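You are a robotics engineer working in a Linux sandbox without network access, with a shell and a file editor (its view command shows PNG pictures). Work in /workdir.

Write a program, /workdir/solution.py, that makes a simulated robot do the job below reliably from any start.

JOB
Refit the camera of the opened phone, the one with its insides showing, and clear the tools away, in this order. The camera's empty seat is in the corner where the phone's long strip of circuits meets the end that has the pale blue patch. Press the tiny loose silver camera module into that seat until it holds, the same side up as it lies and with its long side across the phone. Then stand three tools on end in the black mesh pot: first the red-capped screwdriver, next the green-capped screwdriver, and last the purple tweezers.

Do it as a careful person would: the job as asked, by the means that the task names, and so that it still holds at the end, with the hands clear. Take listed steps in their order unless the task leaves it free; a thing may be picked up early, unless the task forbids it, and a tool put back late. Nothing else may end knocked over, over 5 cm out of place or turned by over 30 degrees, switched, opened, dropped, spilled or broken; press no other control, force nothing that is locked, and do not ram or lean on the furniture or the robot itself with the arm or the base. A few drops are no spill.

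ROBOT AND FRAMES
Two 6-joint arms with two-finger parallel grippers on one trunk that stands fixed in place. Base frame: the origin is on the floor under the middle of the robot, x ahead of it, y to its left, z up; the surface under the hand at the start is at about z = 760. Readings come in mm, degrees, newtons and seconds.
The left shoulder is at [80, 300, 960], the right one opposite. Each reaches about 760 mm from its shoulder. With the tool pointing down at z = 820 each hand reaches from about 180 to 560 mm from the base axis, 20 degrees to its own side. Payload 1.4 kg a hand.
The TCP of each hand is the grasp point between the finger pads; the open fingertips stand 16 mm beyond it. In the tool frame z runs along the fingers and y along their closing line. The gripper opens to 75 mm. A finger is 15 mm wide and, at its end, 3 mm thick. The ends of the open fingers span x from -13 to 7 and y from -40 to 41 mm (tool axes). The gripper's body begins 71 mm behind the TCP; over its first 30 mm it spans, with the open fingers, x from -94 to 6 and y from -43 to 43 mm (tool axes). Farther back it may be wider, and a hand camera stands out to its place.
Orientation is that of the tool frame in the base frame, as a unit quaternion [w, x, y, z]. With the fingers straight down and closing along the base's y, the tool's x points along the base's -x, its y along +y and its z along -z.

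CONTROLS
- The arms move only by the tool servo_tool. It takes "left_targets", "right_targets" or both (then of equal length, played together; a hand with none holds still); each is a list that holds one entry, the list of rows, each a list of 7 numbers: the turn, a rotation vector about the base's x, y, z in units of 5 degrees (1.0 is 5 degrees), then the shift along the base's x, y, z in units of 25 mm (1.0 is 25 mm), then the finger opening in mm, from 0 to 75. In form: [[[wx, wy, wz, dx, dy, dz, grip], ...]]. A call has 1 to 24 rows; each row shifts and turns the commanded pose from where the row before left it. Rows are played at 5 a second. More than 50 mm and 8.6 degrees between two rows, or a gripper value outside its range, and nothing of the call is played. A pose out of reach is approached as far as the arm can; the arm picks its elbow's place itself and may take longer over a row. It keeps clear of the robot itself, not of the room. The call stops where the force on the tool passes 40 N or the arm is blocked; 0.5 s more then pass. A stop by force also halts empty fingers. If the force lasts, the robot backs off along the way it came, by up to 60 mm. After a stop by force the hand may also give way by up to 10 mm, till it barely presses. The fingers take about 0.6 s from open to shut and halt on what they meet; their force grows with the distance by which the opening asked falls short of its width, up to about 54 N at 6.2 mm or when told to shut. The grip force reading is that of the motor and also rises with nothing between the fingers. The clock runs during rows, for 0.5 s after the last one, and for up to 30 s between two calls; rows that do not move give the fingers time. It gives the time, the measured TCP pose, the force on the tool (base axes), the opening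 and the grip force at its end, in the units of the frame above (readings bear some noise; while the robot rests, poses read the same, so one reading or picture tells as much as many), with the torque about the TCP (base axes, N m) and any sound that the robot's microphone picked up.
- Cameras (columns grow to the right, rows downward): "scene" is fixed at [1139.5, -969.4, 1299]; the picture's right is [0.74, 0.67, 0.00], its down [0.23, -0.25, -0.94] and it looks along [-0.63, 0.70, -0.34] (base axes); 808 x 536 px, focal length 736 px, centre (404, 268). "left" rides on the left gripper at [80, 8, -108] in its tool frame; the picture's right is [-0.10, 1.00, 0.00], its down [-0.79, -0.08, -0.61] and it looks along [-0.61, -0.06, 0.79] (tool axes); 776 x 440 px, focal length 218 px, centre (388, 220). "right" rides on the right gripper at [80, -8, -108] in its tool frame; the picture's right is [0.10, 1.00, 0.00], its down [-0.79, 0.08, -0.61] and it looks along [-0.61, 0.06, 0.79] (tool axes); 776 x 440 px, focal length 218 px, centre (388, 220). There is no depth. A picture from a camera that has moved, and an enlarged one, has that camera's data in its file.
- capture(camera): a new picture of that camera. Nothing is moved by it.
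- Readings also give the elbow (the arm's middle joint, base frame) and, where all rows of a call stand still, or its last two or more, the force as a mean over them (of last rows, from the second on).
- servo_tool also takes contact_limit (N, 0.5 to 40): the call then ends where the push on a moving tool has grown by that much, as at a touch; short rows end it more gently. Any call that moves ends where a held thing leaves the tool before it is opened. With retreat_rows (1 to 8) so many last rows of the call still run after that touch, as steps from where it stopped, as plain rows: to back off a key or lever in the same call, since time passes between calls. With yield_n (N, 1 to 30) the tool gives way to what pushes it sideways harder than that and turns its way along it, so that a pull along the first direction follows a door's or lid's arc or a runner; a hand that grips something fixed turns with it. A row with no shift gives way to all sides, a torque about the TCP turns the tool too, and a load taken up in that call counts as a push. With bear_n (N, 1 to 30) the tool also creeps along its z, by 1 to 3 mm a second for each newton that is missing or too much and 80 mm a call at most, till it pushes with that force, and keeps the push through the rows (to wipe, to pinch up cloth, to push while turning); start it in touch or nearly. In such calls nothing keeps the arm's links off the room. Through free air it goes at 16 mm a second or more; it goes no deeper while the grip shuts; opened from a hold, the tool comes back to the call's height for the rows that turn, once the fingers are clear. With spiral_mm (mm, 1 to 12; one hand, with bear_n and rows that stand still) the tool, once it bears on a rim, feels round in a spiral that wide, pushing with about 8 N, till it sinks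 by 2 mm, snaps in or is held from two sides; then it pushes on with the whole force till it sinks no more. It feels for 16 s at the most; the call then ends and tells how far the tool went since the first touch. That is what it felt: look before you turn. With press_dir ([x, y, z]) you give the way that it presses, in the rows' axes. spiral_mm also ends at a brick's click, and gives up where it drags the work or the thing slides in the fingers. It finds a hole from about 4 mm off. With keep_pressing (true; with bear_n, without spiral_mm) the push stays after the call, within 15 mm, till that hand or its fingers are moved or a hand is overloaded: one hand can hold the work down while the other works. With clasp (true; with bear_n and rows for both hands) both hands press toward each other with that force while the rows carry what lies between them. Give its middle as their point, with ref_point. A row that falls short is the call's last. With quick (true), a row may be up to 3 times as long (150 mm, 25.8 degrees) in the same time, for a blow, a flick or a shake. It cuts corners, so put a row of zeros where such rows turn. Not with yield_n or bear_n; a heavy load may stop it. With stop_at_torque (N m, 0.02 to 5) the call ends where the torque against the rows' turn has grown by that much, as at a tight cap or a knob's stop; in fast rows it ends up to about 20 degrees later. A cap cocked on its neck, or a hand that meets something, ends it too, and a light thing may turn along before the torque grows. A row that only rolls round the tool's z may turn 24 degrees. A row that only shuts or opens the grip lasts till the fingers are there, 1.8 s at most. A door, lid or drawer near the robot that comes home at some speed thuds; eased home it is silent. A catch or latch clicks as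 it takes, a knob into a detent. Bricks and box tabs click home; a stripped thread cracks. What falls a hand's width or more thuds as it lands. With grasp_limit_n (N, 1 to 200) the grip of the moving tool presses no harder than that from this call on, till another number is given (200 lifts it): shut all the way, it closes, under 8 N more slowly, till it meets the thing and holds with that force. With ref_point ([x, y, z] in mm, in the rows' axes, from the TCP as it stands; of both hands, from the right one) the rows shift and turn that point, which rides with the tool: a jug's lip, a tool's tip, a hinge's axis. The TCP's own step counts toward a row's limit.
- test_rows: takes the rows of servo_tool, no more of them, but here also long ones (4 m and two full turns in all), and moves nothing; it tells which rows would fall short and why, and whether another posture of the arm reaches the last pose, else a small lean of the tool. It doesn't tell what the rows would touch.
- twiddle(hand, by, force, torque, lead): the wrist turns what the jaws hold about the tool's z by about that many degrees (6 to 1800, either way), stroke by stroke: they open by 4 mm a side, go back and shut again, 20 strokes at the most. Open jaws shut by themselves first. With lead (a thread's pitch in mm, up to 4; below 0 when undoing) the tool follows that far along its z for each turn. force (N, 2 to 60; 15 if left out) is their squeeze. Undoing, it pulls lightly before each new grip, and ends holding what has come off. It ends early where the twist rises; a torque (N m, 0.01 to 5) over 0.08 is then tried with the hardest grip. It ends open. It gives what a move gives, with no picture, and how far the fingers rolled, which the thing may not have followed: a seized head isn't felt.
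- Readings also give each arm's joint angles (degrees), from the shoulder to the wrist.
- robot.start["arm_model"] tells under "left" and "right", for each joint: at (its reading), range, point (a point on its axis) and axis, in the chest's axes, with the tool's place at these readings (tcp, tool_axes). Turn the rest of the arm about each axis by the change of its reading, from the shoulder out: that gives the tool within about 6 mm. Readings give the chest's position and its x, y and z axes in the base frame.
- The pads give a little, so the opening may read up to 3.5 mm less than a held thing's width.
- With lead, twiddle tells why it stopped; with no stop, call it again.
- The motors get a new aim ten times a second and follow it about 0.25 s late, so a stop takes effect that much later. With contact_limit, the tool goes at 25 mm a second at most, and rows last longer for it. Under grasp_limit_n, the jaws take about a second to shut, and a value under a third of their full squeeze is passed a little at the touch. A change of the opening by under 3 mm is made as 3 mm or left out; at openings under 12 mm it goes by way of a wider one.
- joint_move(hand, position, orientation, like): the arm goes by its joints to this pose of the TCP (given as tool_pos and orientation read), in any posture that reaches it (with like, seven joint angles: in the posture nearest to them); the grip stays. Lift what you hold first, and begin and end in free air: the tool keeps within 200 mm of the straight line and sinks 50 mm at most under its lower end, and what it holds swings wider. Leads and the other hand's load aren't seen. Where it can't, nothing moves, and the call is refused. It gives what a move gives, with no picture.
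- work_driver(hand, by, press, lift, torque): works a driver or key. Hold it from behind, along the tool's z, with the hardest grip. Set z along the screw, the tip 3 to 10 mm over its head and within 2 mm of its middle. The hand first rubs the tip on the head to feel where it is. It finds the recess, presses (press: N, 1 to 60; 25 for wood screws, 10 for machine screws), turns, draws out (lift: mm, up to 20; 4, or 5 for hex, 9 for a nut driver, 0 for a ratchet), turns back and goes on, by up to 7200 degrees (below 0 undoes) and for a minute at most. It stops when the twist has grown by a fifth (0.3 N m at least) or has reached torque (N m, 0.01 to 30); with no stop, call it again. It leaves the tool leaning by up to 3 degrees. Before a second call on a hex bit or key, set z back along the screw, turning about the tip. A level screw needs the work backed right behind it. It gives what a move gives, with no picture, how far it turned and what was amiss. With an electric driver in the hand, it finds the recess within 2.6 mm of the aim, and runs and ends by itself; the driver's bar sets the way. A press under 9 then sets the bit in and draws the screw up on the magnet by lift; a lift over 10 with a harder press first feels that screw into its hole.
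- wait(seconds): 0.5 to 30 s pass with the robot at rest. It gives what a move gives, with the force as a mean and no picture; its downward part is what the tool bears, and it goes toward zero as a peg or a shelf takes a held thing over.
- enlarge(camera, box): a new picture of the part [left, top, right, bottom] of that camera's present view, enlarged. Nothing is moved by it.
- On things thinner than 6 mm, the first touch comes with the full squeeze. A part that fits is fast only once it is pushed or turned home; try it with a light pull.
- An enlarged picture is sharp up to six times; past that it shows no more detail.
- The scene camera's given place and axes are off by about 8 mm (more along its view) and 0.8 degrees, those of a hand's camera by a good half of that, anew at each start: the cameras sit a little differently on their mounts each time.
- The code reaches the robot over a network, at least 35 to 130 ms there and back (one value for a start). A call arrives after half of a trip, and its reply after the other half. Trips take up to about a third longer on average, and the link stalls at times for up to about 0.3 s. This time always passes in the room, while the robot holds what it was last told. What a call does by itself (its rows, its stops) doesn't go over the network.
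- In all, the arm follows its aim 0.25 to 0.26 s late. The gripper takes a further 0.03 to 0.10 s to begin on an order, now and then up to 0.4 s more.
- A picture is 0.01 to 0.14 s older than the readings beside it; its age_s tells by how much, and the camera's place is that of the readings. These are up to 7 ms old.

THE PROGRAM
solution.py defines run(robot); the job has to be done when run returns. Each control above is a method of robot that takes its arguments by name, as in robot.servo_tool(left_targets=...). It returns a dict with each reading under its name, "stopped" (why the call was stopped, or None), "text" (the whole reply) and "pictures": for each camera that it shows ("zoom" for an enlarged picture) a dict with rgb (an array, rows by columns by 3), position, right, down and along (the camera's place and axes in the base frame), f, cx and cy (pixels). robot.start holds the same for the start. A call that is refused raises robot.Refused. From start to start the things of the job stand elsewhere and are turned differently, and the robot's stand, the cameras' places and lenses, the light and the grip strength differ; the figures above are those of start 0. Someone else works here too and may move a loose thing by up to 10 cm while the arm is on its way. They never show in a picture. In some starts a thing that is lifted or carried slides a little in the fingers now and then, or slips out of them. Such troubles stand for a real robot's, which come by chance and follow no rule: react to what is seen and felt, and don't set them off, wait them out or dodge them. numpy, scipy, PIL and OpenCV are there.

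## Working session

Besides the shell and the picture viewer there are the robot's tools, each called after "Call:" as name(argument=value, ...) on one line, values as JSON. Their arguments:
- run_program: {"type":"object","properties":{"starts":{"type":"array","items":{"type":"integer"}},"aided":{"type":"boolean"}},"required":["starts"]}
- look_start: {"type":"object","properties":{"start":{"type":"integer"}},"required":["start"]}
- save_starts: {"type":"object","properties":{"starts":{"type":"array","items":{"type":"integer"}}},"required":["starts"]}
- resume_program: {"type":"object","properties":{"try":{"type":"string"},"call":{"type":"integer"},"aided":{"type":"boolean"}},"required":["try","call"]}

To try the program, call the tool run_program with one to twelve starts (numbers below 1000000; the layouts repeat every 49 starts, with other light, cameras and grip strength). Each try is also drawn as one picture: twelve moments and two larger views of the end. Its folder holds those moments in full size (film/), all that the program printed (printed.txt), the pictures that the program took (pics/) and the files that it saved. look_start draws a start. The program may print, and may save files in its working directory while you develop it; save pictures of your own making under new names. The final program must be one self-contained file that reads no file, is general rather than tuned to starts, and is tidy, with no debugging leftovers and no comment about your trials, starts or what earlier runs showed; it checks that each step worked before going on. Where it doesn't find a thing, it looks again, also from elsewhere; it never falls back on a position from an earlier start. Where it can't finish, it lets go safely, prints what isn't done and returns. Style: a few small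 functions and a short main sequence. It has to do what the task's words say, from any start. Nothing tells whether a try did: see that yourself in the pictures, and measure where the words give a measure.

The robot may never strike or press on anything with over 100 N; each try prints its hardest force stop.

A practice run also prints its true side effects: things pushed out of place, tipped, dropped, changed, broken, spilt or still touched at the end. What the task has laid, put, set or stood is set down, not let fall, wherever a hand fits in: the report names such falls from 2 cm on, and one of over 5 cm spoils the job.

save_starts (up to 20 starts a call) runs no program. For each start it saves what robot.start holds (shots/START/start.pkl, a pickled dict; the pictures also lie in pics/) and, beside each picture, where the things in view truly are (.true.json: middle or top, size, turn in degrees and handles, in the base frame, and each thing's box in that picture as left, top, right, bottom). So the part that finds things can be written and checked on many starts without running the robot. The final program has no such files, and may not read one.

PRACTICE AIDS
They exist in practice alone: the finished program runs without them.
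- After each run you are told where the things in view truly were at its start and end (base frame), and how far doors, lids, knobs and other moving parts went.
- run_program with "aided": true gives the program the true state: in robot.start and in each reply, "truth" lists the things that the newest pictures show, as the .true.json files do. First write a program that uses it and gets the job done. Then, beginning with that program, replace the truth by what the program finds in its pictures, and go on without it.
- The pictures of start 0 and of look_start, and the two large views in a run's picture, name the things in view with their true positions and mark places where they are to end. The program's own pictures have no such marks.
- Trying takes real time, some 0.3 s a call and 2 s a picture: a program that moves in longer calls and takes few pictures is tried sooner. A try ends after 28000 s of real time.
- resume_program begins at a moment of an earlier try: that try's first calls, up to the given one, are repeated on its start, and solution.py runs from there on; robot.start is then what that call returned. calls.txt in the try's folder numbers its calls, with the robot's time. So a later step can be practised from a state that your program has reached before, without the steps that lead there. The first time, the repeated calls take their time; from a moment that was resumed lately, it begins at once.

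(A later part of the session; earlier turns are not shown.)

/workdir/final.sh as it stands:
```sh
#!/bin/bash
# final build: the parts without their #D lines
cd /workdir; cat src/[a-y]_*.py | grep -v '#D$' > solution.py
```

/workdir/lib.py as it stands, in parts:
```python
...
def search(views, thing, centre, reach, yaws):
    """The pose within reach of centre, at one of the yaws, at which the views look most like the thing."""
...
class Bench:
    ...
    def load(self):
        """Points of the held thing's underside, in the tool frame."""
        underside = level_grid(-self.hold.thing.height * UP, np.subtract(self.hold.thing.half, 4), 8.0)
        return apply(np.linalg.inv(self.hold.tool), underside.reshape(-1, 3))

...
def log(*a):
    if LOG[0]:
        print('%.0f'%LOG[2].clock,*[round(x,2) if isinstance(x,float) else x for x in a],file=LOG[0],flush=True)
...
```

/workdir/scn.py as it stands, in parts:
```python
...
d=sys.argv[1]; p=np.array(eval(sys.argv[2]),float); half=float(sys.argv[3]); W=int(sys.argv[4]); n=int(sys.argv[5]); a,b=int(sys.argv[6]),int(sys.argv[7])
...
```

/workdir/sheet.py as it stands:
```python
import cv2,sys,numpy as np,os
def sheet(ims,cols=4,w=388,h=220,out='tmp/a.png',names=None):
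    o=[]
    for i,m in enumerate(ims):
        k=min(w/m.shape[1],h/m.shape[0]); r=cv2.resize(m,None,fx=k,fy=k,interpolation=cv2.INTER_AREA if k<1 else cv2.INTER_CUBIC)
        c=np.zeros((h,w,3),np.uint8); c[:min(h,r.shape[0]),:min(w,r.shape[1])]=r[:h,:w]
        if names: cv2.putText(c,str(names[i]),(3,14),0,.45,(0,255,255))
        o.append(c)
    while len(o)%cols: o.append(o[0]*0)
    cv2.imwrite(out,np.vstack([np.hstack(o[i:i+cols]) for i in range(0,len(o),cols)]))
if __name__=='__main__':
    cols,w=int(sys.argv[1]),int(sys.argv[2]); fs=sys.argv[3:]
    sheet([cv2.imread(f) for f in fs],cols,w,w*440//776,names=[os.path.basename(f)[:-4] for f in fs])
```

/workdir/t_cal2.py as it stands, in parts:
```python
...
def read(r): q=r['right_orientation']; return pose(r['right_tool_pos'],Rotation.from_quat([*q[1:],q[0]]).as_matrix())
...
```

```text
truly, parts that move: green swivel cap turns from 0 (shut) to 360 (open) degrees: -2.9 at the start, -2.9 to 27.8 on the way, 26.1 at the end; red swivel cap turns from 0 (shut) to 360 (open) degrees: -2.9 at the start, -2.9 to 5.4 on the way, 5.4 at the end; steel tweezers leg turns from 0 (shut) to 1 (open) degrees: -0 at the start, -0 to -0 on the way, -0 at the end; purple tweezers leg turns from 0 (shut) to 1 (open) degrees: -0 at the start, -0 to 1.1 on the way, -0 at the end; opened phone side key slides from 0 (shut) to 1 (open) mm: -0 at the start, -0 to -0 on the way, -0 at the end; heating plate switch turns from -11 (shut) to 11 (open) degrees: -11 at the start, -11 to -11 on the way, -11 at the end; heating plate dial turns from 0 (shut) to 240 (open) degrees: 0 at the start, 0 to 0 on the way, 0 at the end; cracked black phone side key slides from 0 (shut) to 1 (open) mm: -0 at the start, -0 to -0 on the way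, -0 at the end
The job is done.

start 371: the program ran to its end; ended at 1263 s after 918 calls; force stops 0; side effects: none; picture: runs/062_start371/film.png
truly, at the start (base frame, mm): opened phone middle [388.0, -145.0, 763.0], turned -178.0 degrees; red-capped screwdriver middle [428.0, -267.0, 766.0], turned 87.0 degrees; pen pot middle [580.0, -191.0, 809.0], turned -88.0 degrees; green-capped screwdriver middle [432.0, -310.0, 766.0], turned 87.0 degrees; purple tweezers middle [411.0, -377.0, 764.0], turned 180.0 degrees; steel pry card middle [413.0, -310.0, 760.0], turned -138.0 degrees; purple tweezers leg middle [413.0, -380.0, 764.0], turned to -0.0 degrees (shut 0.0, open 1.0); green swivel cap middle [493.0, -302.0, 770.0], turned to -2.9 degrees (shut 0.0, open 360.0); red swivel cap middle [489.0, -259.0, 770.0], turned to -2.9 degrees (shut 0.0, open 360.0); heating plate switch middle [413.0, -418.0, 780.0], turned to -11.0 degrees (shut -11.0, open 11.0); steel tweezers leg middle [498.0, -329.0, 763.0], turned to -0.0 degrees (shut 0.0, open 1.0); steel tweezers middle [493.0, -325.0, 763.0], turned -154.0 degrees; camera module middle [490.0, -170.0, 761.0], turned -82.0 degrees; tape roll middle [566.0, -370.0, 770.0], turned -160.0 degrees; bubble wrap middle [582.0, -366.0, 761.0], its own corners [[533.0, -314.0, 761.0], [527.0, -410.0, 761.0], [630.0, -418.0, 761.0], [637.0, -322.0, 761.0]], 100% lying open; screen heating plate middle [511.0, -494.0, 771.0], turned -93.0 degrees
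truly, at the end (base frame, mm): opened phone middle [381.0, -192.0, 763.0], turned -178.0 degrees; red-capped screwdriver middle [582.0, -173.0, 820.0], turned -94.0 degrees; pen pot middle [584.0, -192.0, 809.0], turned -87.0 degrees; green-capped screwdriver middle [586.0, -199.0, 813.0], turned 9.0 degrees; purple tweezers middle [584.0, -185.0, 827.0], turned -65.0 degrees; steel pry card middle [413.0, -310.0, 760.0], turned -138.0 degrees; opened phone side key middle [423.0, -228.0, 764.0], slid to -0.0 (shut 0.0, open 1.0); heating plate switch middle [413.0, -418.0, 780.0], turned to -11.0 degrees (shut -11.0, open 11.0); camera module middle [451.0, -207.0, 763.0], turned 3.0 degrees; steel tweezers leg middle [498.0, -329.0, 763.0], turned to -0.0 degrees (shut 0.0, open 1.0); steel tweezers middle [493.0, -325.0, 763.0], turned -154.0 degrees; purple tweezers leg middle [585.0, -188.0, 830.0], turned to -0.0 degrees (shut 0.0, open 1.0); red swivel cap middle [590.0, -154.0, 878.0], turned to 15.8 degrees (shut 0.0, open 360.0); white phone middle [456.0, 79.0, 765.0], turned -85.0 degrees; tape roll middle [566.0, -370.0, 770.0], turned -160.0 degrees; yellowed phone case middle [456.0, 79.0, 765.0], turned -85.0 degrees
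truly, parts that move: purple tweezers leg turns from 0 (shut) to 1 (open) degrees: -0 at the start, -0 to -0 on the way, -0 at the end; green swivel cap turns from 0 (shut) to 360 (open) degrees: -2.9 at the start, -3.7 to -1.3 on the way, -1.4 at the end; red swivel cap turns from 0 (shut) to 360 (open) degrees: -2.9 at the start, -4.1 to 17.5 on the way, 15.8 at the end; heating plate switch turns from -11 (shut) to 11 (open) degrees: -11 at the start, -11 to -11 on the way, -11 at the end; steel tweezers leg turns from 0 (shut) to 1 (open) degrees: -0 at the start, -0 to -0 on the way, -0 at the end; heating plate dial turns from 0 (shut) to 240 (open) degrees: 0 at the start, 0 to 0 on the way, 0 at the end; opened phone side key slides from 0 (shut) to 1 (open) mm: -0 at the start, -0 to -0 on the way, -0 at the end; white phone side key slides from 0 (shut) to 1 (open) mm: -0 at the start, -0 to -0 on the way, -0 at the end
Trying again: the camera module has not snapped in
Trying again: the seat is not where it should be
Trying again: the seat is not where it should be
Trying again: the seat is not where it should be
Trying again: the fingers missed the camera module
Trying again: the seat is not where it should be
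Trying again: the seat is not where it should be
Trying again: the seat is not where it should be
Trying again: the seat is not where it should be
The job is done.

start 372: the program ran to its end; ended at 551 s after 393 calls; force stops 0; side effects: none; picture: runs/062_start372/film.png
truly, at the start (base frame, mm): opened phone middle [367.0, -161.0, 763.0], turned 150.0 degrees; red-capped screwdriver middle [428.0, -267.0, 766.0], turned 87.0 degrees; pen pot middle [576.0, -133.0, 809.0], turned 76.0 degrees; green-capped screwdriver middle [432.0, -310.0, 766.0], turned 87.0 degrees; purple tweezers middle [553.0, -313.0, 766.0], turned 39.0 degrees; steel pry card middle [413.0, -310.0, 760.0], turned -138.0 degrees; green swivel cap middle [493.0, -302.0, 770.0], turned to -2.9 degrees (shut 0.0, open 360.0); red swivel cap middle [489.0, -259.0, 770.0], turned to -2.9 degrees (shut 0.0, open 360.0); heating plate switch middle [413.0, -418.0, 780.0], turned to -11.0 degrees (shut -11.0, open 11.0); steel tweezers leg middle [498.0, -329.0, 763.0], turned to -0.0 degrees (shut 0.0, open 1.0); steel tweezers middle [493.0, -325.0, 763.0], turned -154.0 degrees; purple tweezers leg middle [549.0, -313.0, 766.0], turned to -0.0 degrees (shut 0.0, open 1.0); camera module middle [490.0, -170.0, 761.0], turned -82.0 degrees; tape roll middle [566.0, -370.0, 770.0], turned -160.0 degrees; bubble wrap middle [582.0, -366.0, 761.0], its own corners [[533.0, -314.0, 761.0], [527.0, -410.0, 761.0], [631.0, -418.0, 761.0], [637.0, -322.0, 761.0]], 100% lying open; screen heating plate middle [511.0, -494.0, 771.0], turned -93.0 degrees
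truly, at the end (base frame, mm): opened phone middle [367.0, -161.0, 763.0], turned 151.0 degrees; red-capped screwdriver middle [586.0, -138.0, 813.0], turned 94.0 degrees; pen pot middle [576.0, -133.0, 809.0], turned 77.0 degrees; green-capped screwdriver middle [571.0, -146.0, 813.0], turned -171.0 degrees; purple tweezers middle [576.0, -139.0, 818.0], turned 170.0 degrees; steel pry card middle [413.0, -310.0, 760.0], turned -138.0 degrees; opened phone side key middle [383.0, -214.0, 764.0], slid to -0.0 (shut 0.0, open 1.0); camera module middle [418.0, -211.0, 763.0], turned -28.0 degrees; heating plate switch middle [413.0, -418.0, 780.0], turned to -11.0 degrees (shut -11.0, open 11.0); steel tweezers leg middle [498.0, -329.0, 763.0], turned to -0.0 degrees (shut 0.0, open 1.0); steel tweezers middle [493.0, -325.0, 763.0], turned -153.0 degrees; white phone middle [456.0, 79.0, 765.0], turned -85.0 degrees; yellowed phone case middle [456.0, 79.0, 765.0], turned -85.0 degrees; tape roll middle [566.0, -370.0, 770.0], turned -160.0 degrees; green swivel cap middle [603.0, -157.0, 866.0], turned to -8.8 degrees (shut 0.0, open 360.0); bubble wrap middle [582.0, -366.0, 761.0], its own corners [[533.0, -314.0, 761.0], [527.0, -410.0, 761.0], [631.0, -418.0, 761.0], [637.0, -322.0, 761.0]], 100% lying open
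truly, parts that move: green swivel cap turns from 0 (shut) to 360 (open) degrees: -2.9 at the start, -9 to -2.9 on the way, -8.8 at the end; red swivel cap turns from 0 (shut) to 360 (open) degrees: -2.9 at the start, -24.5 to -2.9 on the way, -22.6 at the end; heating plate switch turns from -11 (shut) to 11 (open) degrees: -11 at the start, -11 to -11 on the way, -11 at the end; steel tweezers leg turns from 0 (shut) to 1 (open) degrees: -0 at the start, -0 to -0 on the way, -0 at the end; purple tweezers leg turns from 0 (shut) to 1 (open) degrees: -0 at the start, -0 to 1.1 on the way, 0 at the end; heating plate dial turns from 0 (shut) to 240 (open) degrees: 0 at the start, 0 to 0 on the way, 0 at the end; cracked black phone side key slides from 0 (shut) to 1 (open) mm: -0 at the start, -0 to -0 on the way, -0 at the end; opened phone side key slides from 0 (shut) to 1 (open) mm: -0 at the start, -0 to -0 on the way, -0 at the end
Trying again: stopped in row 7 (right hand): the held thing left the tool
The job is done.

start 373: the program ran to its end; ended at 687 s after 474 calls; force stops 0; side effects: none; picture: runs/062_start373/film.png
truly, at the start (base frame, mm): opened phone middle [333.0, -138.0, 763.0], turned -150.0 degrees; red-capped screwdriver middle [378.0, -267.0, 766.0], turned 87.0 degrees; pen pot middle [528.0, -184.0, 809.0], turned 143.0 degrees; green-capped screwdriver middle [382.0, -310.0, 766.0], turned 87.0 degrees; purple tweezers middle [503.0, -313.0, 766.0], turned 39.0 degrees; green swivel cap middle [443.0, -302.0, 770.0], turned to -2.9 degrees (shut 0.0, open 360.0); steel pry card middle [363.0, -310.0, 760.0], turned -138.0 degrees; red swivel cap middle [439.0, -259.0, 770.0], turned to -2.9 degrees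 (shut 0.0, open 360.0); steel tweezers leg middle [448.0, -329.0, 763.0], turned to -0.0 degrees (shut 0.0, open 1.0); steel tweezers middle [443.0, -325.0, 763.0], turned -154.0 degrees; purple tweezers leg middle [499.0, -313.0, 766.0], turned to -0.0 degrees (shut 0.0, open 1.0); heating plate switch middle [363.0, -418.0, 780.0], turned to -11.0 degrees (shut -11.0, open 11.0); tape roll middle [516.0, -370.0, 770.0], turned -160.0 degrees; camera module middle [440.0, -170.0, 761.0], turned -82.0 degrees; bubble wrap middle [532.0, -366.0, 761.0], its own corners [[483.0, -314.0, 761.0], [477.0, -410.0, 761.0], [581.0, -418.0, 761.0], [587.0, -322.0, 761.0]], 100% lying open; opened phone side key middle [387.0, -150.0, 764.0], slid to -0.0 (shut 0.0, open 1.0)
truly, at the end (base frame, mm): opened phone middle [333.0, -138.0, 763.0], turned -150.0 degrees; red-capped screwdriver middle [541.0, -187.0, 813.0], turned 21.0 degrees; pen pot middle [530.0, -182.0, 809.0], turned 143.0 degrees; green-capped screwdriver middle [529.0, -184.0, 813.0], turned -7.0 degrees; purple tweezers middle [523.0, -181.0, 820.0], turned -152.0 degrees; steel pry card middle [362.0, -310.0, 760.0], turned -137.0 degrees; steel tweezers leg middle [448.0, -329.0, 763.0], turned to -0.0 degrees (shut 0.0, open 1.0); heating plate switch middle [363.0, -418.0, 780.0], turned to -11.0 degrees (shut -11.0, open 11.0); steel tweezers middle [443.0, -325.0, 763.0], turned -154.0 degrees; purple tweezers leg middle [525.0, -183.0, 823.0], turned to -0.0 degrees (shut 0.0, open 1.0); green swivel cap middle [562.0, -197.0, 864.0], turned to -30.9 degrees (shut 0.0, open 360.0); tape roll middle [516.0, -370.0, 770.0], turned -160.0 degrees; red swivel cap middle [553.0, -154.0, 865.0], turned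 to -3.4 degrees (shut 0.0, open 360.0); bubble wrap middle [532.0, -366.0, 761.0], its own corners [[483.0, -314.0, 761.0], [477.0, -410.0, 761.0], [581.0, -418.0, 761.0], [587.0, -322.0, 761.0]], 100% lying open; white phone middle [406.0, 79.0, 765.0], turned -85.0 degrees; yellowed phone case middle [406.0, 79.0, 765.0], turned -85.0 degrees
truly, parts that move: green swivel cap turns from 0 (shut) to 360 (open) degrees: -2.9 at the start, -39.4 to -2.9 on the way, -30.9 at the end; red swivel cap turns from 0 (shut) to 360 (open) degrees: -2.9 at the start, -3.6 to 19.7 on the way, -3.4 at the end; steel tweezers leg turns from 0 (shut) to 1 (open) degrees: -0 at the start, -0 to -0 on the way, -0 at the end; purple tweezers leg turns from 0 (shut) to 1 (open) degrees: -0 at the start, -0 to 1.1 on the way, -0 at the end; heating plate switch turns from -11 (shut) to 11 (open) degrees: -11 at the start, -11 to -11 on the way, -11 at the end; opened phone side key slides from 0 (shut) to 1 (open) mm: -0 at the start, -0 to -0 on the way, -0 at the end; heating plate dial turns from 0 (shut) to 240 (open) degrees: 0 at the start, 0 to 0 on the way, 0 at the end; cracked black phone side key slides from 0 (shut) to 1 (open) mm: -0 at the start, -0 to -0 on the way, -0 at the end
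Trying again: stopped in row 4 (right hand): the held thing left the tool
Trying again: stopped in row 5 (right hand): the held thing left the tool
The job is done.
```

```bash
cd /workdir && cmp solution.py tmp/final_v13.py; python - <<'E'
import numpy as np
D={362:(379,-128,171,444,-157,170),363:(362,-237,-2,294,-217,-179),365:(356,-113,-175,426,-125,-173),367:(308,-159,81,279,-224,-99),368:(403,-159,94,390,-229,-84),369:(340,-200,-106,377,-140,-107),370:(330,-158,161,389,-198,-19),371:(381,-192,-178,451,-207,3),372:(367,-161,151,418,-211,-28)}
for s,(x,y,a,mx,my,b) in D.items():
    c,n=np.cos(np.radians(a)),np.sin(np.radians(a)); dx,dy=mx-x,my-y
    print(s,round(c*dx+n*dy,1),round(-n*dx+c*dy,1),(b-a+90)%180-90)
E
for s in 364 366 373 371; do echo $s $(ls runs/062_start$s/pics | grep zoom.png | sed 's/_zoom.png//' | tr '\n' ' '); done; python sheet.py 5 310 $(ls runs/062_start371/pics/*_zoom.png | head -40)
```

```text
362 -68.7 18.5 -1
363 -68.7 17.6 3
365 -68.7 18.1 2
367 -68.7 18.5 0
368 -68.9 17.9 2
369 -67.9 19.0 -1
370 -68.8 18.6 0
371 -69.4 17.4 1
372 -68.8 19.0 1
364 085 140 155 175 184 197 223 285 348 374 428 487
366 081 135 156 170 177 195 223 270 331 394 580 616 662
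373 085 135 151 161 169 184 210 256 319 353 421 472
371 080 139 160 173 180 221 238 276 292 333 353 397 436 458 495 511 550 567 602 618 656 664 712 728 745 755 769 796 856 917
```

View /workdir/tmp/a.png

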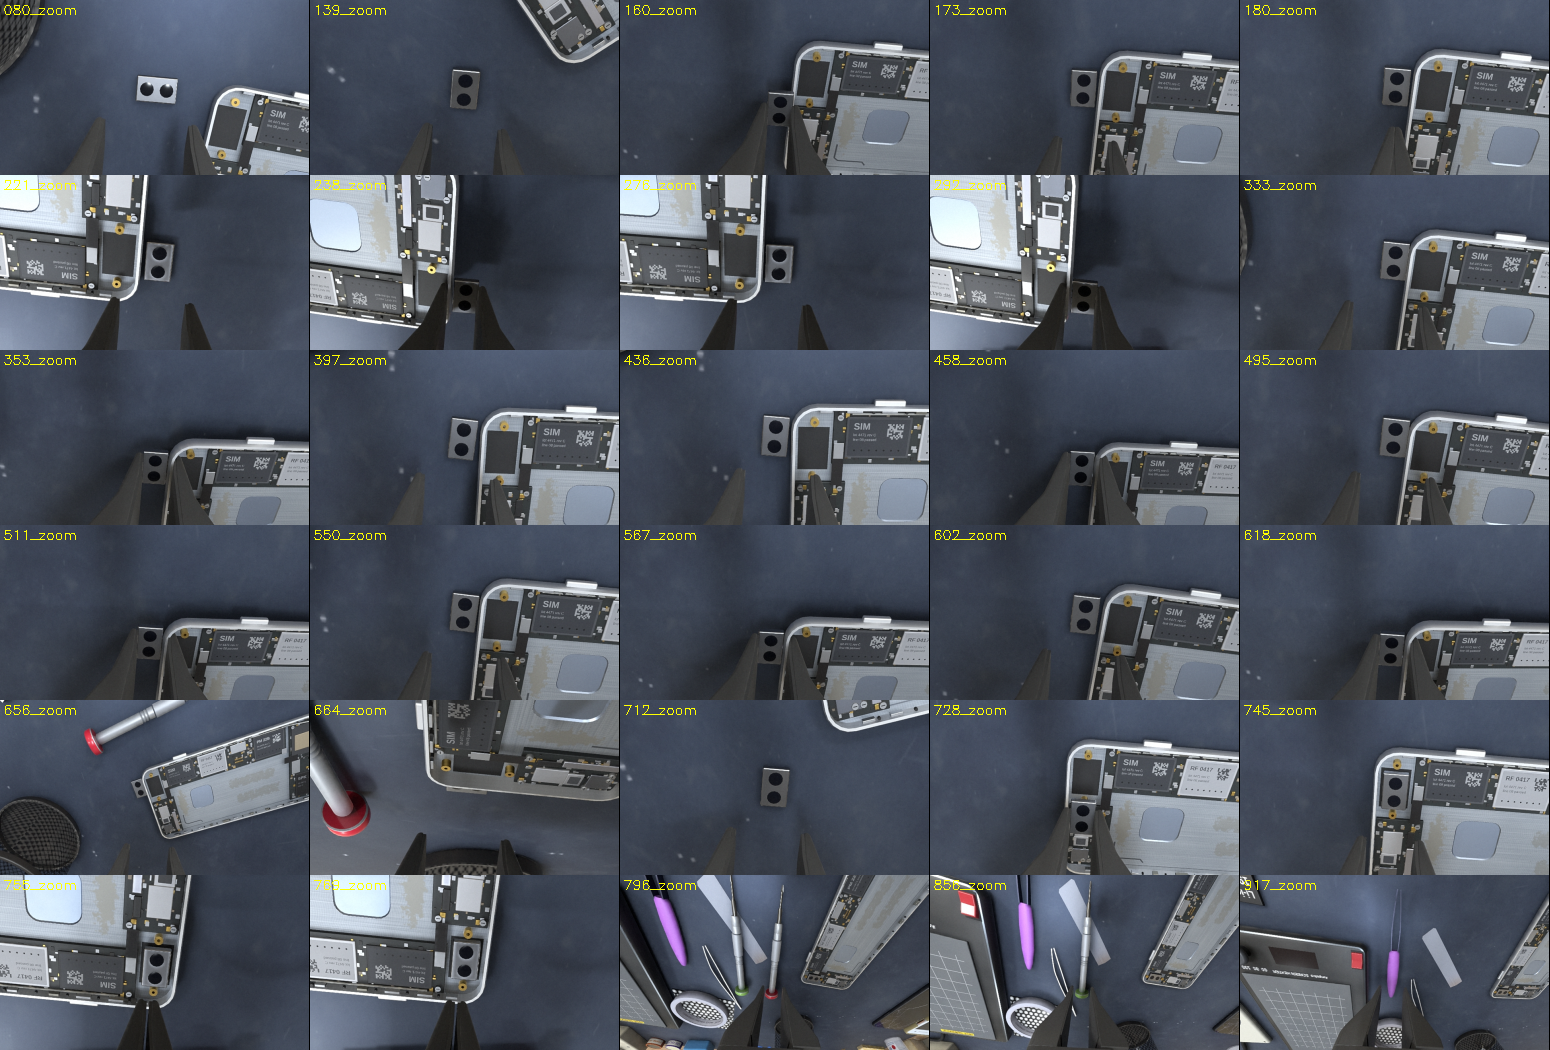

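```bash
cd /workdir && cat scn.py; ls runs/062_start371/pics | grep png | tr '\n' ' ' | cut -c1-1100; python scn.py runs/062_start371 430,-165,763 75 260 6 0 420
```

```text
# scn.py RUNDIR x,y,z half W cols first last : scene crops about a point
import sys,glob,json,numpy as np
from PIL import Image, ImageDraw
d=sys.argv[1]; p=np.array(eval(sys.argv[2]),float); half=float(sys.argv[3]); W=int(sys.argv[4]); n=int(sys.argv[5]); a,b=int(sys.argv[6]),int(sys.argv[7])
J=json.load(open(d+'/pics/000_scene.json'))
q=p-J['position']; z=q@J['along']; u=J['cx']+J['f']*(q@J['right'])/z; v=J['cy']+J['f']*(q@J['down'])/z; h=half*J['f']/z
ims=[]
for f in sorted(glob.glob(d+'/pics/*_scene.png'),key=lambda f:int(f.split('/')[-1].split('_')[0])):
    k=int(f.split('/')[-1].split('_')[0])
    if a<=k<=b:
        im=Image.open(f).convert('RGB').crop((int(u-h),int(v-h*.8),int(u+h),int(v+h*.8))).resize((W,int(W*.8)),Image.LANCZOS)
        ImageDraw.Draw(im).text((3,3),str(k),fill=(255,255,0)); ims.append(im)
H=int(W*.8); S=Image.new('RGB',(W*n,H*((len(ims)+n-1)//n)))
for i,im in enumerate(ims): S.paste(im,((i%n)*W,(i//n)*H))
S.save('tmp/a.png'); print(S.size)
000_left.png 000_right.png 000_scene.png 004_right.png 008_right.png 012_right.png 016_right.png 020_right.png 024_right.png 027_right.png 033_right.png 038_right.png 042_right.png 047_right.png 051_right.png 055_right.png 056_scene.png 059_right.png 064_right.png 067_right.png 071_right.png 077_scene.png 080_zoom.png 091_scene.png 113_right.png 114_scene.png 118_right.png 122_right.png 125_right.png 129_right.png 134_scene.png 139_zoom.png 153_scene.png 160_zoom.png 173_zoom.png 180_zoom.png 197_right.png 198_scene.png 201_right.png 204_right.png 208_right.png 212_right.png 216_scene.png 221_zoom.png 230_scene.png 238_zoom.png 239_scene.png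 255_right.png 256_scene.png 259_right.png 262_right.png 265_right.png 268_right.png 272_scene.png 276_zoom.png 285_scene.png 292_zoom.png 293_scene.png 312_right.png 313_scene.png 316_right.png 319_right.png 322_right.png 325_right.png 330_scene.png 333_zoom.png 347_scene.png 353_zoom.png 354_scene.png 374_right.png 375_scene.png 379_right.png 383_right.png 386_right.png 389_right.png 392_scene.png 397_zoom.png 416_right.png 417_scene.png 420_rig
(1560, 832)
```

View /workdir/tmp/a.png

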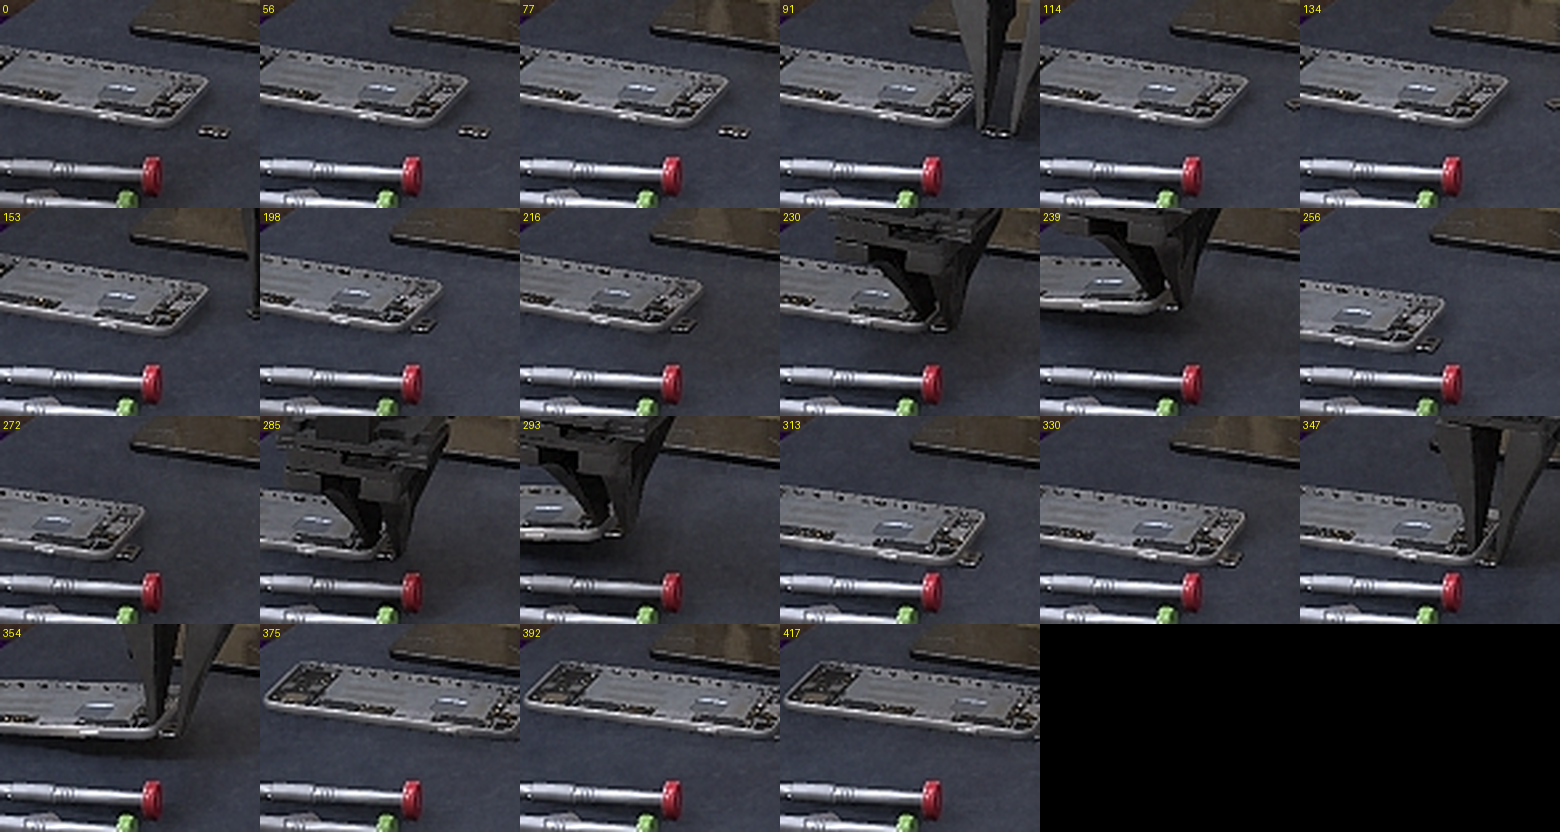

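```bash
cd /workdir && grep -n enlarge runs/062_start371/calls.txt | head -4; sed -n '112,134p' runs/062_start371/calls.txt | tr '\n' ';'; cat > solution.py <<'E'
def run(robot):
    print(robot.start['right_tool_pos'], robot.start['right_joint angles'])
    r=robot.enlarge(camera='scene',box=[330,290,470,383])
    r=robot.capture(camera='right')
    print(r['right_tool_pos'],r['right_wrist_force'])
    for t in r['truth']:
        if t['name'] in ('camera module','opened phone'): print(t)
E
python - <<'E'
import json,numpy as np
J=json.load(open('/workdir/runs/062_start371/pics/000_scene.json')); q=np.array([455,-165,770])-J['position']; z=q@J['along']; print(J['cx']+J['f']*(q@J['right'])/z,J['cy']+J['f']*(q@J['down'])/z)
for n in ('080_zoom','139_zoom','160_zoom','728_zoom','712_zoom'): print(n,json.load(open('/workdir/runs/062_start371/pics/%s.json'%n)))
E
```

```text
65:65 103.5 s enlarge
116:116 171.3 s enlarge
136:136 193.0 s enlarge
148:148 203.1 s enlarge
112 168.4 s servo_tool;113 169.2 s servo_tool;114 170.2 s wait;115 171.3 s wait;116 171.3 s enlarge;117 172.4 s servo_tool;118 173.1 s servo_tool;119 173.9 s servo_tool;120 174.7 s servo_tool;121 175.4 s servo_tool;122 176.2 s servo_tool;123 176.9 s servo_tool;124 177.9 s servo_tool;125 178.6 s servo_tool;126 180.4 s servo_tool;127 181.2 s servo_tool;128 183.4 s servo_tool;129 183.4 s capture;130 184.5 s servo_tool;131 185.2 s servo_tool;132 190.4 s servo_tool;133 191.1 s servo_tool;134 191.9 s servo_tool;441.9540156052964 377.81926766880656
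080_zoom {'position': [497.6, -187.6, 937.2], 'right': [-0.9743, -0.2253, 0.0051], 'down': [-0.2116, 0.9225, 0.3231], 'along': [-0.0775, 0.3137, -0.9463], 'f': 1091.1, 'cx': 406.5, 'cy': 406.0, 'age_s': 0.089}
139_zoom {'position': [453.3, -175.5, 911.5], 'right': [-0.8133, 0.5819, -0.0015], 'down': [0.4515, 0.6326, 0.6292], 'along': [0.3671, 0.5112, -0.7772], 'f': 1091.1, 'cx': 427.5, 'cy': 418.0, 'age_s': 0.099}
160_zoom {'position': [461.4, -225.5, 899.0], 'right': [-0.9933, -0.116, -0.0062], 'down': [-0.0951, 0.7802, 0.6183], 'along': [-0.0669, 0.6147, -0.7859], 'f': 872.9, 'cx': 432.0, 'cy': 342.0, 'age_s': 0.086}
728_zoom {'position': [458.2, -273.5, 903.6], 'right': [-0.9926, -0.1209, -0.0177], 'down': [-0.1055, 0.7762, 0.6216], 'along': [-0.0614, 0.6188, -0.7831], 'f': 872.9, 'cx': 414.4, 'cy': 354.4, 'age_s': 0.079}
712_zoom {'position': [464.4, -203.8, 917.1], 'right': [-0.9768, 0.214, -0.0088], 'down': [0.1617, 0.7635, 0.6252], 'along': [0.1405, 0.6093, -0.7804], 'f': 1091.1, 'cx': 410.5, 'cy': 428.5, 'age_s': 0.077}
```

```bash
cd /workdir && cat > solution.py <<'E'
def run(robot):
    print(robot.start['right_tool_pos'], robot.start['right_joint angles'])
    r=robot.enlarge(camera='scene',box=[372,331,512,424])
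    r=robot.capture(camera='right')
    print(r['right_tool_pos'],r['right_wrist_force'])
    for t in r['truth']:
        if t['name'] in ('camera module','opened phone'): print(t['name'],t['centre'])
E
```

```text
(no output)
```

Call:
resume_program(try="062_start371", call=132, aided=true)

```text
start 371: the program crashed; ended at 191 s after 2 calls; force stops 0; side effects: rear camera is still touched; open phone is still touched; picture: runs/063_start371/film.png
truly, at the start (base frame, mm): opened phone middle [388.0, -145.0, 763.0], turned -178.0 degrees; red-capped screwdriver middle [428.0, -267.0, 766.0], turned 87.0 degrees; pen pot middle [580.0, -191.0, 809.0], turned -88.0 degrees; green-capped screwdriver middle [432.0, -310.0, 766.0], turned 87.0 degrees; purple tweezers middle [411.0, -377.0, 764.0], turned 180.0 degrees; steel pry card middle [413.0, -310.0, 760.0], turned -138.0 degrees; purple tweezers leg middle [413.0, -380.0, 764.0], turned to -0.0 degrees (shut 0.0, open 1.0); green swivel cap middle [493.0, -302.0, 770.0], turned to -2.9 degrees (shut 0.0, open 360.0); red swivel cap middle [489.0, -259.0, 770.0], turned to -2.9 degrees (shut 0.0, open 360.0); heating plate switch middle [413.0, -418.0, 780.0], turned to -11.0 degrees (shut -11.0, open 11.0); steel tweezers leg middle [498.0, -329.0, 763.0], turned to -0.0 degrees (shut 0.0, open 1.0); steel tweezers middle [493.0, -325.0, 763.0], turned -154.0 degrees; camera module middle [490.0, -170.0, 761.0], turned -82.0 degrees; tape roll middle [566.0, -370.0, 770.0], turned -160.0 degrees; bubble wrap middle [582.0, -366.0, 761.0], its own corners [[533.0, -314.0, 761.0], [527.0, -410.0, 761.0], [630.0, -418.0, 761.0], [637.0, -322.0, 761.0]], 100% lying open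; screen heating plate middle [511.0, -494.0, 771.0], turned -93.0 degrees
truly, at the end (base frame, mm): opened phone middle [373.0, -146.0, 763.0], turned -179.0 degrees; red-capped screwdriver middle [428.0, -267.0, 766.0], turned 87.0 degrees; pen pot middle [580.0, -191.0, 809.0], turned -88.0 degrees; green-capped screwdriver middle [432.0, -310.0, 766.0], turned 87.0 degrees; purple tweezers middle [411.0, -377.0, 764.0], turned 180.0 degrees; camera module middle [459.0, -157.0, 767.0], turned 2.0 degrees; opened phone side key middle [414.0, -183.0, 764.0], slid to -0.0 (shut 0.0, open 1.0); red swivel cap middle [489.0, -259.0, 770.0], turned to -3.0 degrees (shut 0.0, open 360.0); cracked black phone side key middle [492.0, -39.0, 764.0], slid to -0.0 (shut 0.0, open 1.0); cracked black phone middle [455.0, -4.0, 764.0], turned -88.0 degrees; green swivel cap middle [493.0, -302.0, 770.0], turned to -2.9 degrees (shut 0.0, open 360.0); steel pry card middle [413.0, -310.0, 760.0], turned -138.0 degrees; steel tweezers middle [493.0, -325.0, 763.0], turned -154.0 degrees; steel tweezers leg middle [498.0, -329.0, 763.0], turned to -0.0 degrees (shut 0.0, open 1.0); white phone side key middle [495.0, 46.0, 765.0], slid to -0.0 (shut 0.0, open 1.0); white phone middle [456.0, 79.0, 765.0], turned -85.0 degrees
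truly, parts that move: purple tweezers leg turns from 0 (shut) to 1 (open) degrees: -0 at the start, -0 to -0 on the way, -0 at the end; green swivel cap turns from 0 (shut) to 360 (open) degrees: -2.9 at the start, -2.9 to -2.9 on the way, -2.9 at the end; red swivel cap turns from 0 (shut) to 360 (open) degrees: -2.9 at the start, -3 to -2.9 on the way, -3 at the end; heating plate switch turns from -11 (shut) to 11 (open) degrees: -11 at the start, -11 to -11 on the way, -11 at the end; steel tweezers leg turns from 0 (shut) to 1 (open) degrees: -0 at the start, -0 to -0 on the way, -0 at the end; heating plate dial turns from 0 (shut) to 240 (open) degrees: 0 at the start, 0 to 0 on the way, 0 at the end; white phone side key slides from 0 (shut) to 1 (open) mm: -0 at the start, -0 to -0 on the way, -0 at the end; opened phone side key slides from 0 (shut) to 1 (open) mm: -0 at the start, -0 to -0 on the way, -0 at the end
[456.3, -147.6, 782.6] [26.3, 47.8, 0.0, 82.9, 49.1, 89.7, -64.6]
Traceback (most recent call last):
  File "solution.py", line 5, in run
    print(r['right_tool_pos'],r['right_wrist_force'])
          ~^^^^^^^^^^^^^^^^^^
KeyError: 'right_tool_pos'
```

```bash
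cd /workdir && ./final.sh; python - <<'E'
import glob,re,numpy as np
R=[]
for f in sorted(glob.glob('runs/0[2-6]*/log.txt')):
    L=open(f).read().split('\n')
    for i,l in enumerate(L):
        m=re.search(r' carry [\d.]+ \[ *([-\d. ]+)\] yaw [-\d.]+ lifts \[(.*)\]',l)
        if not m: continue
        g=np.array(m.group(1).split(),float); lifts=np.array(m.group(2).split(),float)
        if g[2]>783 or lifts.max()>0: continue
        S=[]
        for k in L[i+1:i+14]:
            s=re.search(r'settle 1.5 (\d) \[ *([-\d. ]+)\]',k)
            if s: S.append((int(s.group(1)),np.array(s.group(2).split(),float)))
            else: break
        z=[j for j,s in enumerate(S) if s[0]==0]
        if len(z)==2:
            first=S[:z[1]]; end=S[z[1]][1]
            if first[0][1][2]<25: R.append((f[5:-8],[round(s[1][2],1) for s in first],round(-6-end[2],1)))
R.sort(key=lambda r:r[2]); print(len(R))
for r in R[:10]+R[-4:]: print(r[0],[float(x) for x in r[1]],r[2])
print(np.percentile([r[2] for r in R],[0,10,25,50,75,90,100]))
E
```

```text
30
032_start248 [17.0, 16.0, 0.6, -3.3] -2.4
040_start46 [16.1, 14.0, -0.8, -3.0] -1.1
060_start357 [16.1, 8.9, 1.7, 0.6] -0.3
061_start220 [16.4, 11.5, 1.6, -1.4] 0.1
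031_start255 [15.5, 14.5, 2.6, -1.1] 1.0
031_start268 [15.8, 14.6, 4.1, -0.9] 1.2
040_start46 [15.6, 6.4, 2.2, -0.3] 1.8
040_start31 [16.8, 12.3, 0.2] 2.2
031_start284 [16.6, 15.3, 0.9, -3.1] 2.5
031_start267 [14.6, 13.7, -0.7] 2.9
031_start289 [15.6, 6.0, 2.2, 1.0] 8.3
061_start3 [16.0, 13.3, 1.8, -1.9] 9.5
031_start273 [14.5, 14.1, -2.0] 10.7
032_start267 [14.0, 13.3, 2.4] 12.3
[-2.4    0.06   2.275  4.     7.525  8.42  12.3  ]
```

```bash
cd /workdir && cat > solution.py <<'E'
import numpy as np
def run(robot):
    print(robot.start['right_tool_pos'], robot.start['right_orientation'], robot.start['right_joint angles'], robot.start['right_wrist_force'])
E
```

```text
(no output)
```

Call:
resume_program(try="062_start371", call=131)

```text
start 371: the program ran to its end; ended at 185 s after 0 calls; force stops 0; side effects: rear camera is still touched; picture: runs/064_start371/film.png
truly, at the start (base frame, mm): opened phone middle [388.0, -145.0, 763.0], turned -178.0 degrees; red-capped screwdriver middle [428.0, -267.0, 766.0], turned 87.0 degrees; pen pot middle [580.0, -191.0, 809.0], turned -88.0 degrees; green-capped screwdriver middle [432.0, -310.0, 766.0], turned 87.0 degrees; purple tweezers middle [411.0, -377.0, 764.0], turned 180.0 degrees; steel pry card middle [413.0, -310.0, 760.0], turned -138.0 degrees; purple tweezers leg middle [413.0, -380.0, 764.0], turned to -0.0 degrees (shut 0.0, open 1.0); green swivel cap middle [493.0, -302.0, 770.0], turned to -2.9 degrees (shut 0.0, open 360.0); red swivel cap middle [489.0, -259.0, 770.0], turned to -2.9 degrees (shut 0.0, open 360.0); heating plate switch middle [413.0, -418.0, 780.0], turned to -11.0 degrees (shut -11.0, open 11.0); steel tweezers leg middle [498.0, -329.0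, 763.0], turned to -0.0 degrees (shut 0.0, open 1.0); steel tweezers middle [493.0, -325.0, 763.0], turned -154.0 degrees; camera module middle [490.0, -170.0, 761.0], turned -82.0 degrees; tape roll middle [566.0, -370.0, 770.0], turned -160.0 degrees; bubble wrap middle [582.0, -366.0, 761.0], its own corners [[533.0, -314.0, 761.0], [527.0, -410.0, 761.0], [630.0, -418.0, 761.0], [637.0, -322.0, 761.0]], 100% lying open; screen heating plate middle [511.0, -494.0, 771.0], turned -93.0 degrees
truly, at the end (base frame, mm): opened phone middle [388.0, -145.0, 763.0], turned -178.0 degrees; red-capped screwdriver middle [428.0, -267.0, 766.0], turned 87.0 degrees; pen pot middle [580.0, -191.0, 809.0], turned -88.0 degrees; green-capped screwdriver middle [432.0, -310.0, 766.0], turned 87.0 degrees; purple tweezers middle [411.0, -377.0, 764.0], turned 180.0 degrees; camera module middle [502.0, -121.0, 778.0], turned -41.0 degrees; cracked black phone side key middle [492.0, -39.0, 764.0], slid to -0.0 (shut 0.0, open 1.0); opened phone side key middle [429.0, -181.0, 764.0], slid to -0.0 (shut 0.0, open 1.0); cracked black phone middle [455.0, -4.0, 764.0], turned -88.0 degrees; red swivel cap middle [489.0, -259.0, 770.0], turned to -2.9 degrees (shut 0.0, open 360.0); white phone side key middle [495.0, 46.0, 765.0], slid to -0.0 (shut 0.0, open 1.0); green swivel cap middle [493.0, -302.0, 770.0], turned to -2.9 degrees (shut 0.0, open 360.0); steel tweezers middle [493.0, -325.0, 763.0], turned -154.0 degrees; white phone middle [456.0, 79.0, 765.0], turned -85.0 degrees; yellowed phone case middle [456.0, 79.0, 765.0], turned -85.0 degrees; alcohol bottle middle [580.0, 73.0, 808.0], turned 14.0 degrees
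truly, parts that move: purple tweezers leg turns from 0 (shut) to 1 (open) degrees: -0 at the start, -0 to -0 on the way, -0 at the end; green swivel cap turns from 0 (shut) to 360 (open) degrees: -2.9 at the start, -2.9 to -2.9 on the way, -2.9 at the end; red swivel cap turns from 0 (shut) to 360 (open) degrees: -2.9 at the start, -2.9 to -2.9 on the way, -2.9 at the end; heating plate switch turns from -11 (shut) to 11 (open) degrees: -11 at the start, -11 to -11 on the way, -11 at the end; steel tweezers leg turns from 0 (shut) to 1 (open) degrees: -0 at the start, -0 to -0 on the way, -0 at the end; heating plate dial turns from 0 (shut) to 240 (open) degrees: 0 at the start, 0 to 0 on the way, 0 at the end; white phone side key slides from 0 (shut) to 1 (open) mm: -0 at the start, -0 to -0 on the way, -0 at the end; cracked black phone side key slides from 0 (shut) to 1 (open) mm: -0 at the start, -0 to -0 on the way, -0 at the end
[503.2, -113.3, 793.4] [0.006, -0.409, 0.912, 0.004] [24.8, 69.1, 0.0, 39.2, 71.0, 89.6, -23.5] [-9.9, -3.0, 0.5]
```

```bash
cd /workdir && ./final.sh; python - <<'E'
import glob,re,numpy as np,collections
S=[];O=collections.defaultdict(list)
for f in sorted(glob.glob('runs/0[2-6]*/log.txt')):
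    w=None
    for l in open(f):
        m=re.search(r'confirm seat \[ *([-\d. ]+)\] yaw ([-\d.]+) ([\d.]+)',l)
        if m: S.append((float(m.group(3)),f[5:-8],m.group(1),m.group(2)))
        m=re.search(r' (grip|turn over) .*\((?:-?\d+, )?-?\d+, ([\d.]+), \d+\)',l)
        if m: w=m.group(2)
        m=re.search(r' shut \[.*\] ([\d.]+)',l)
        if m and w: O[w].append(float(m.group(1))); w=None
S.sort(); print(len(S),np.percentile([s[0] for s in S],[0,5,10,25,50,90])); print(*S[:8],sep='\n')
for w,o in O.items(): print(w,len(o),np.percentile([x for x in o if x>1.5],[0,5,50,95]),sorted(o)[-6:])
E
P=runs/062_start366/pics; ls $P | grep png | tr '\n' ' ' | sed 's/.png//g; s/_right//g' | cut -c330-; python scn.py runs/062_start366 560,-340,770 110 260 6 385 665
```

```text
80 [0.66  0.67  0.719 0.79  0.865 0.94 ]
(0.66, '022_start210', '-1.01  0.55  0.  ', '-4.5')
(0.66, '026_start241', '-2.02 -1.38  0.  ', '0.8')
(0.66, '031_start290', '1.94 -1.04  0.  ', '1.7')
(0.67, '025_start229', '-0.37  0.12  0.  ', '0.0')
(0.67, '032_start290', '2.18 0.29 0.  ', '1.7')
(0.68, '025_start216', '0.09 1.28 0.  ', '0.9')
(0.71, '025_start230', '-0.01 -0.44  0.  ', '1.2')
(0.71, '026_start234', '1.59 -0.67  0.  ', '1.7')
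16 157 [15.   15.54 16.   16.1 ] [16.2, 16.2, 16.2, 16.2, 16.3, 17.8]
10 65 [2.   9.28 9.5  9.92] [9.7, 9.9, 9.9, 9.9, 10.0, 10.0]
9.5 134 [6.5 6.6 6.8 8.5] [8.5, 8.6, 8.6, 8.6, 8.6, 8.7]
15 108 [ 7.    7.4  13.2  13.47] [13.5, 13.5, 13.5, 13.6, 13.6, 13.7]
oom 277_scene 283_scene 286_scene 292 293_scene 296 299 302 305 310 311_scene 314 317 320 323 327_scene 331_zoom 339_scene 344_scene 347_scene 355 356_scene 359 362 365 368 371 372_scene 375 379 382 386 390_scene 394_zoom 406_scene 413 414_scene 417 420 423 426 430 431_scene 434 437 440 443 446 447_scene 450 453 456 459 462 463_scene 466 469 472 475 478 479_scene 482 485 488 491 494 495_scene 498 501 504 507 510 511_scene 514 517 520 523 526 527_scene 530 533 537 540 543 544_scene 547 550 553 556 559 560_scene 563 566 569 573 576_scene 580_zoom 588_scene 595 596_scene 599 603 606 609 612_scene 616_zoom 625_scene 642 643_scene 646 649 652 655 658_scene 662_zoom 670_scene 676_scene 679_scene 687 688_scene 692 695 698 701 
(1560, 832)
```

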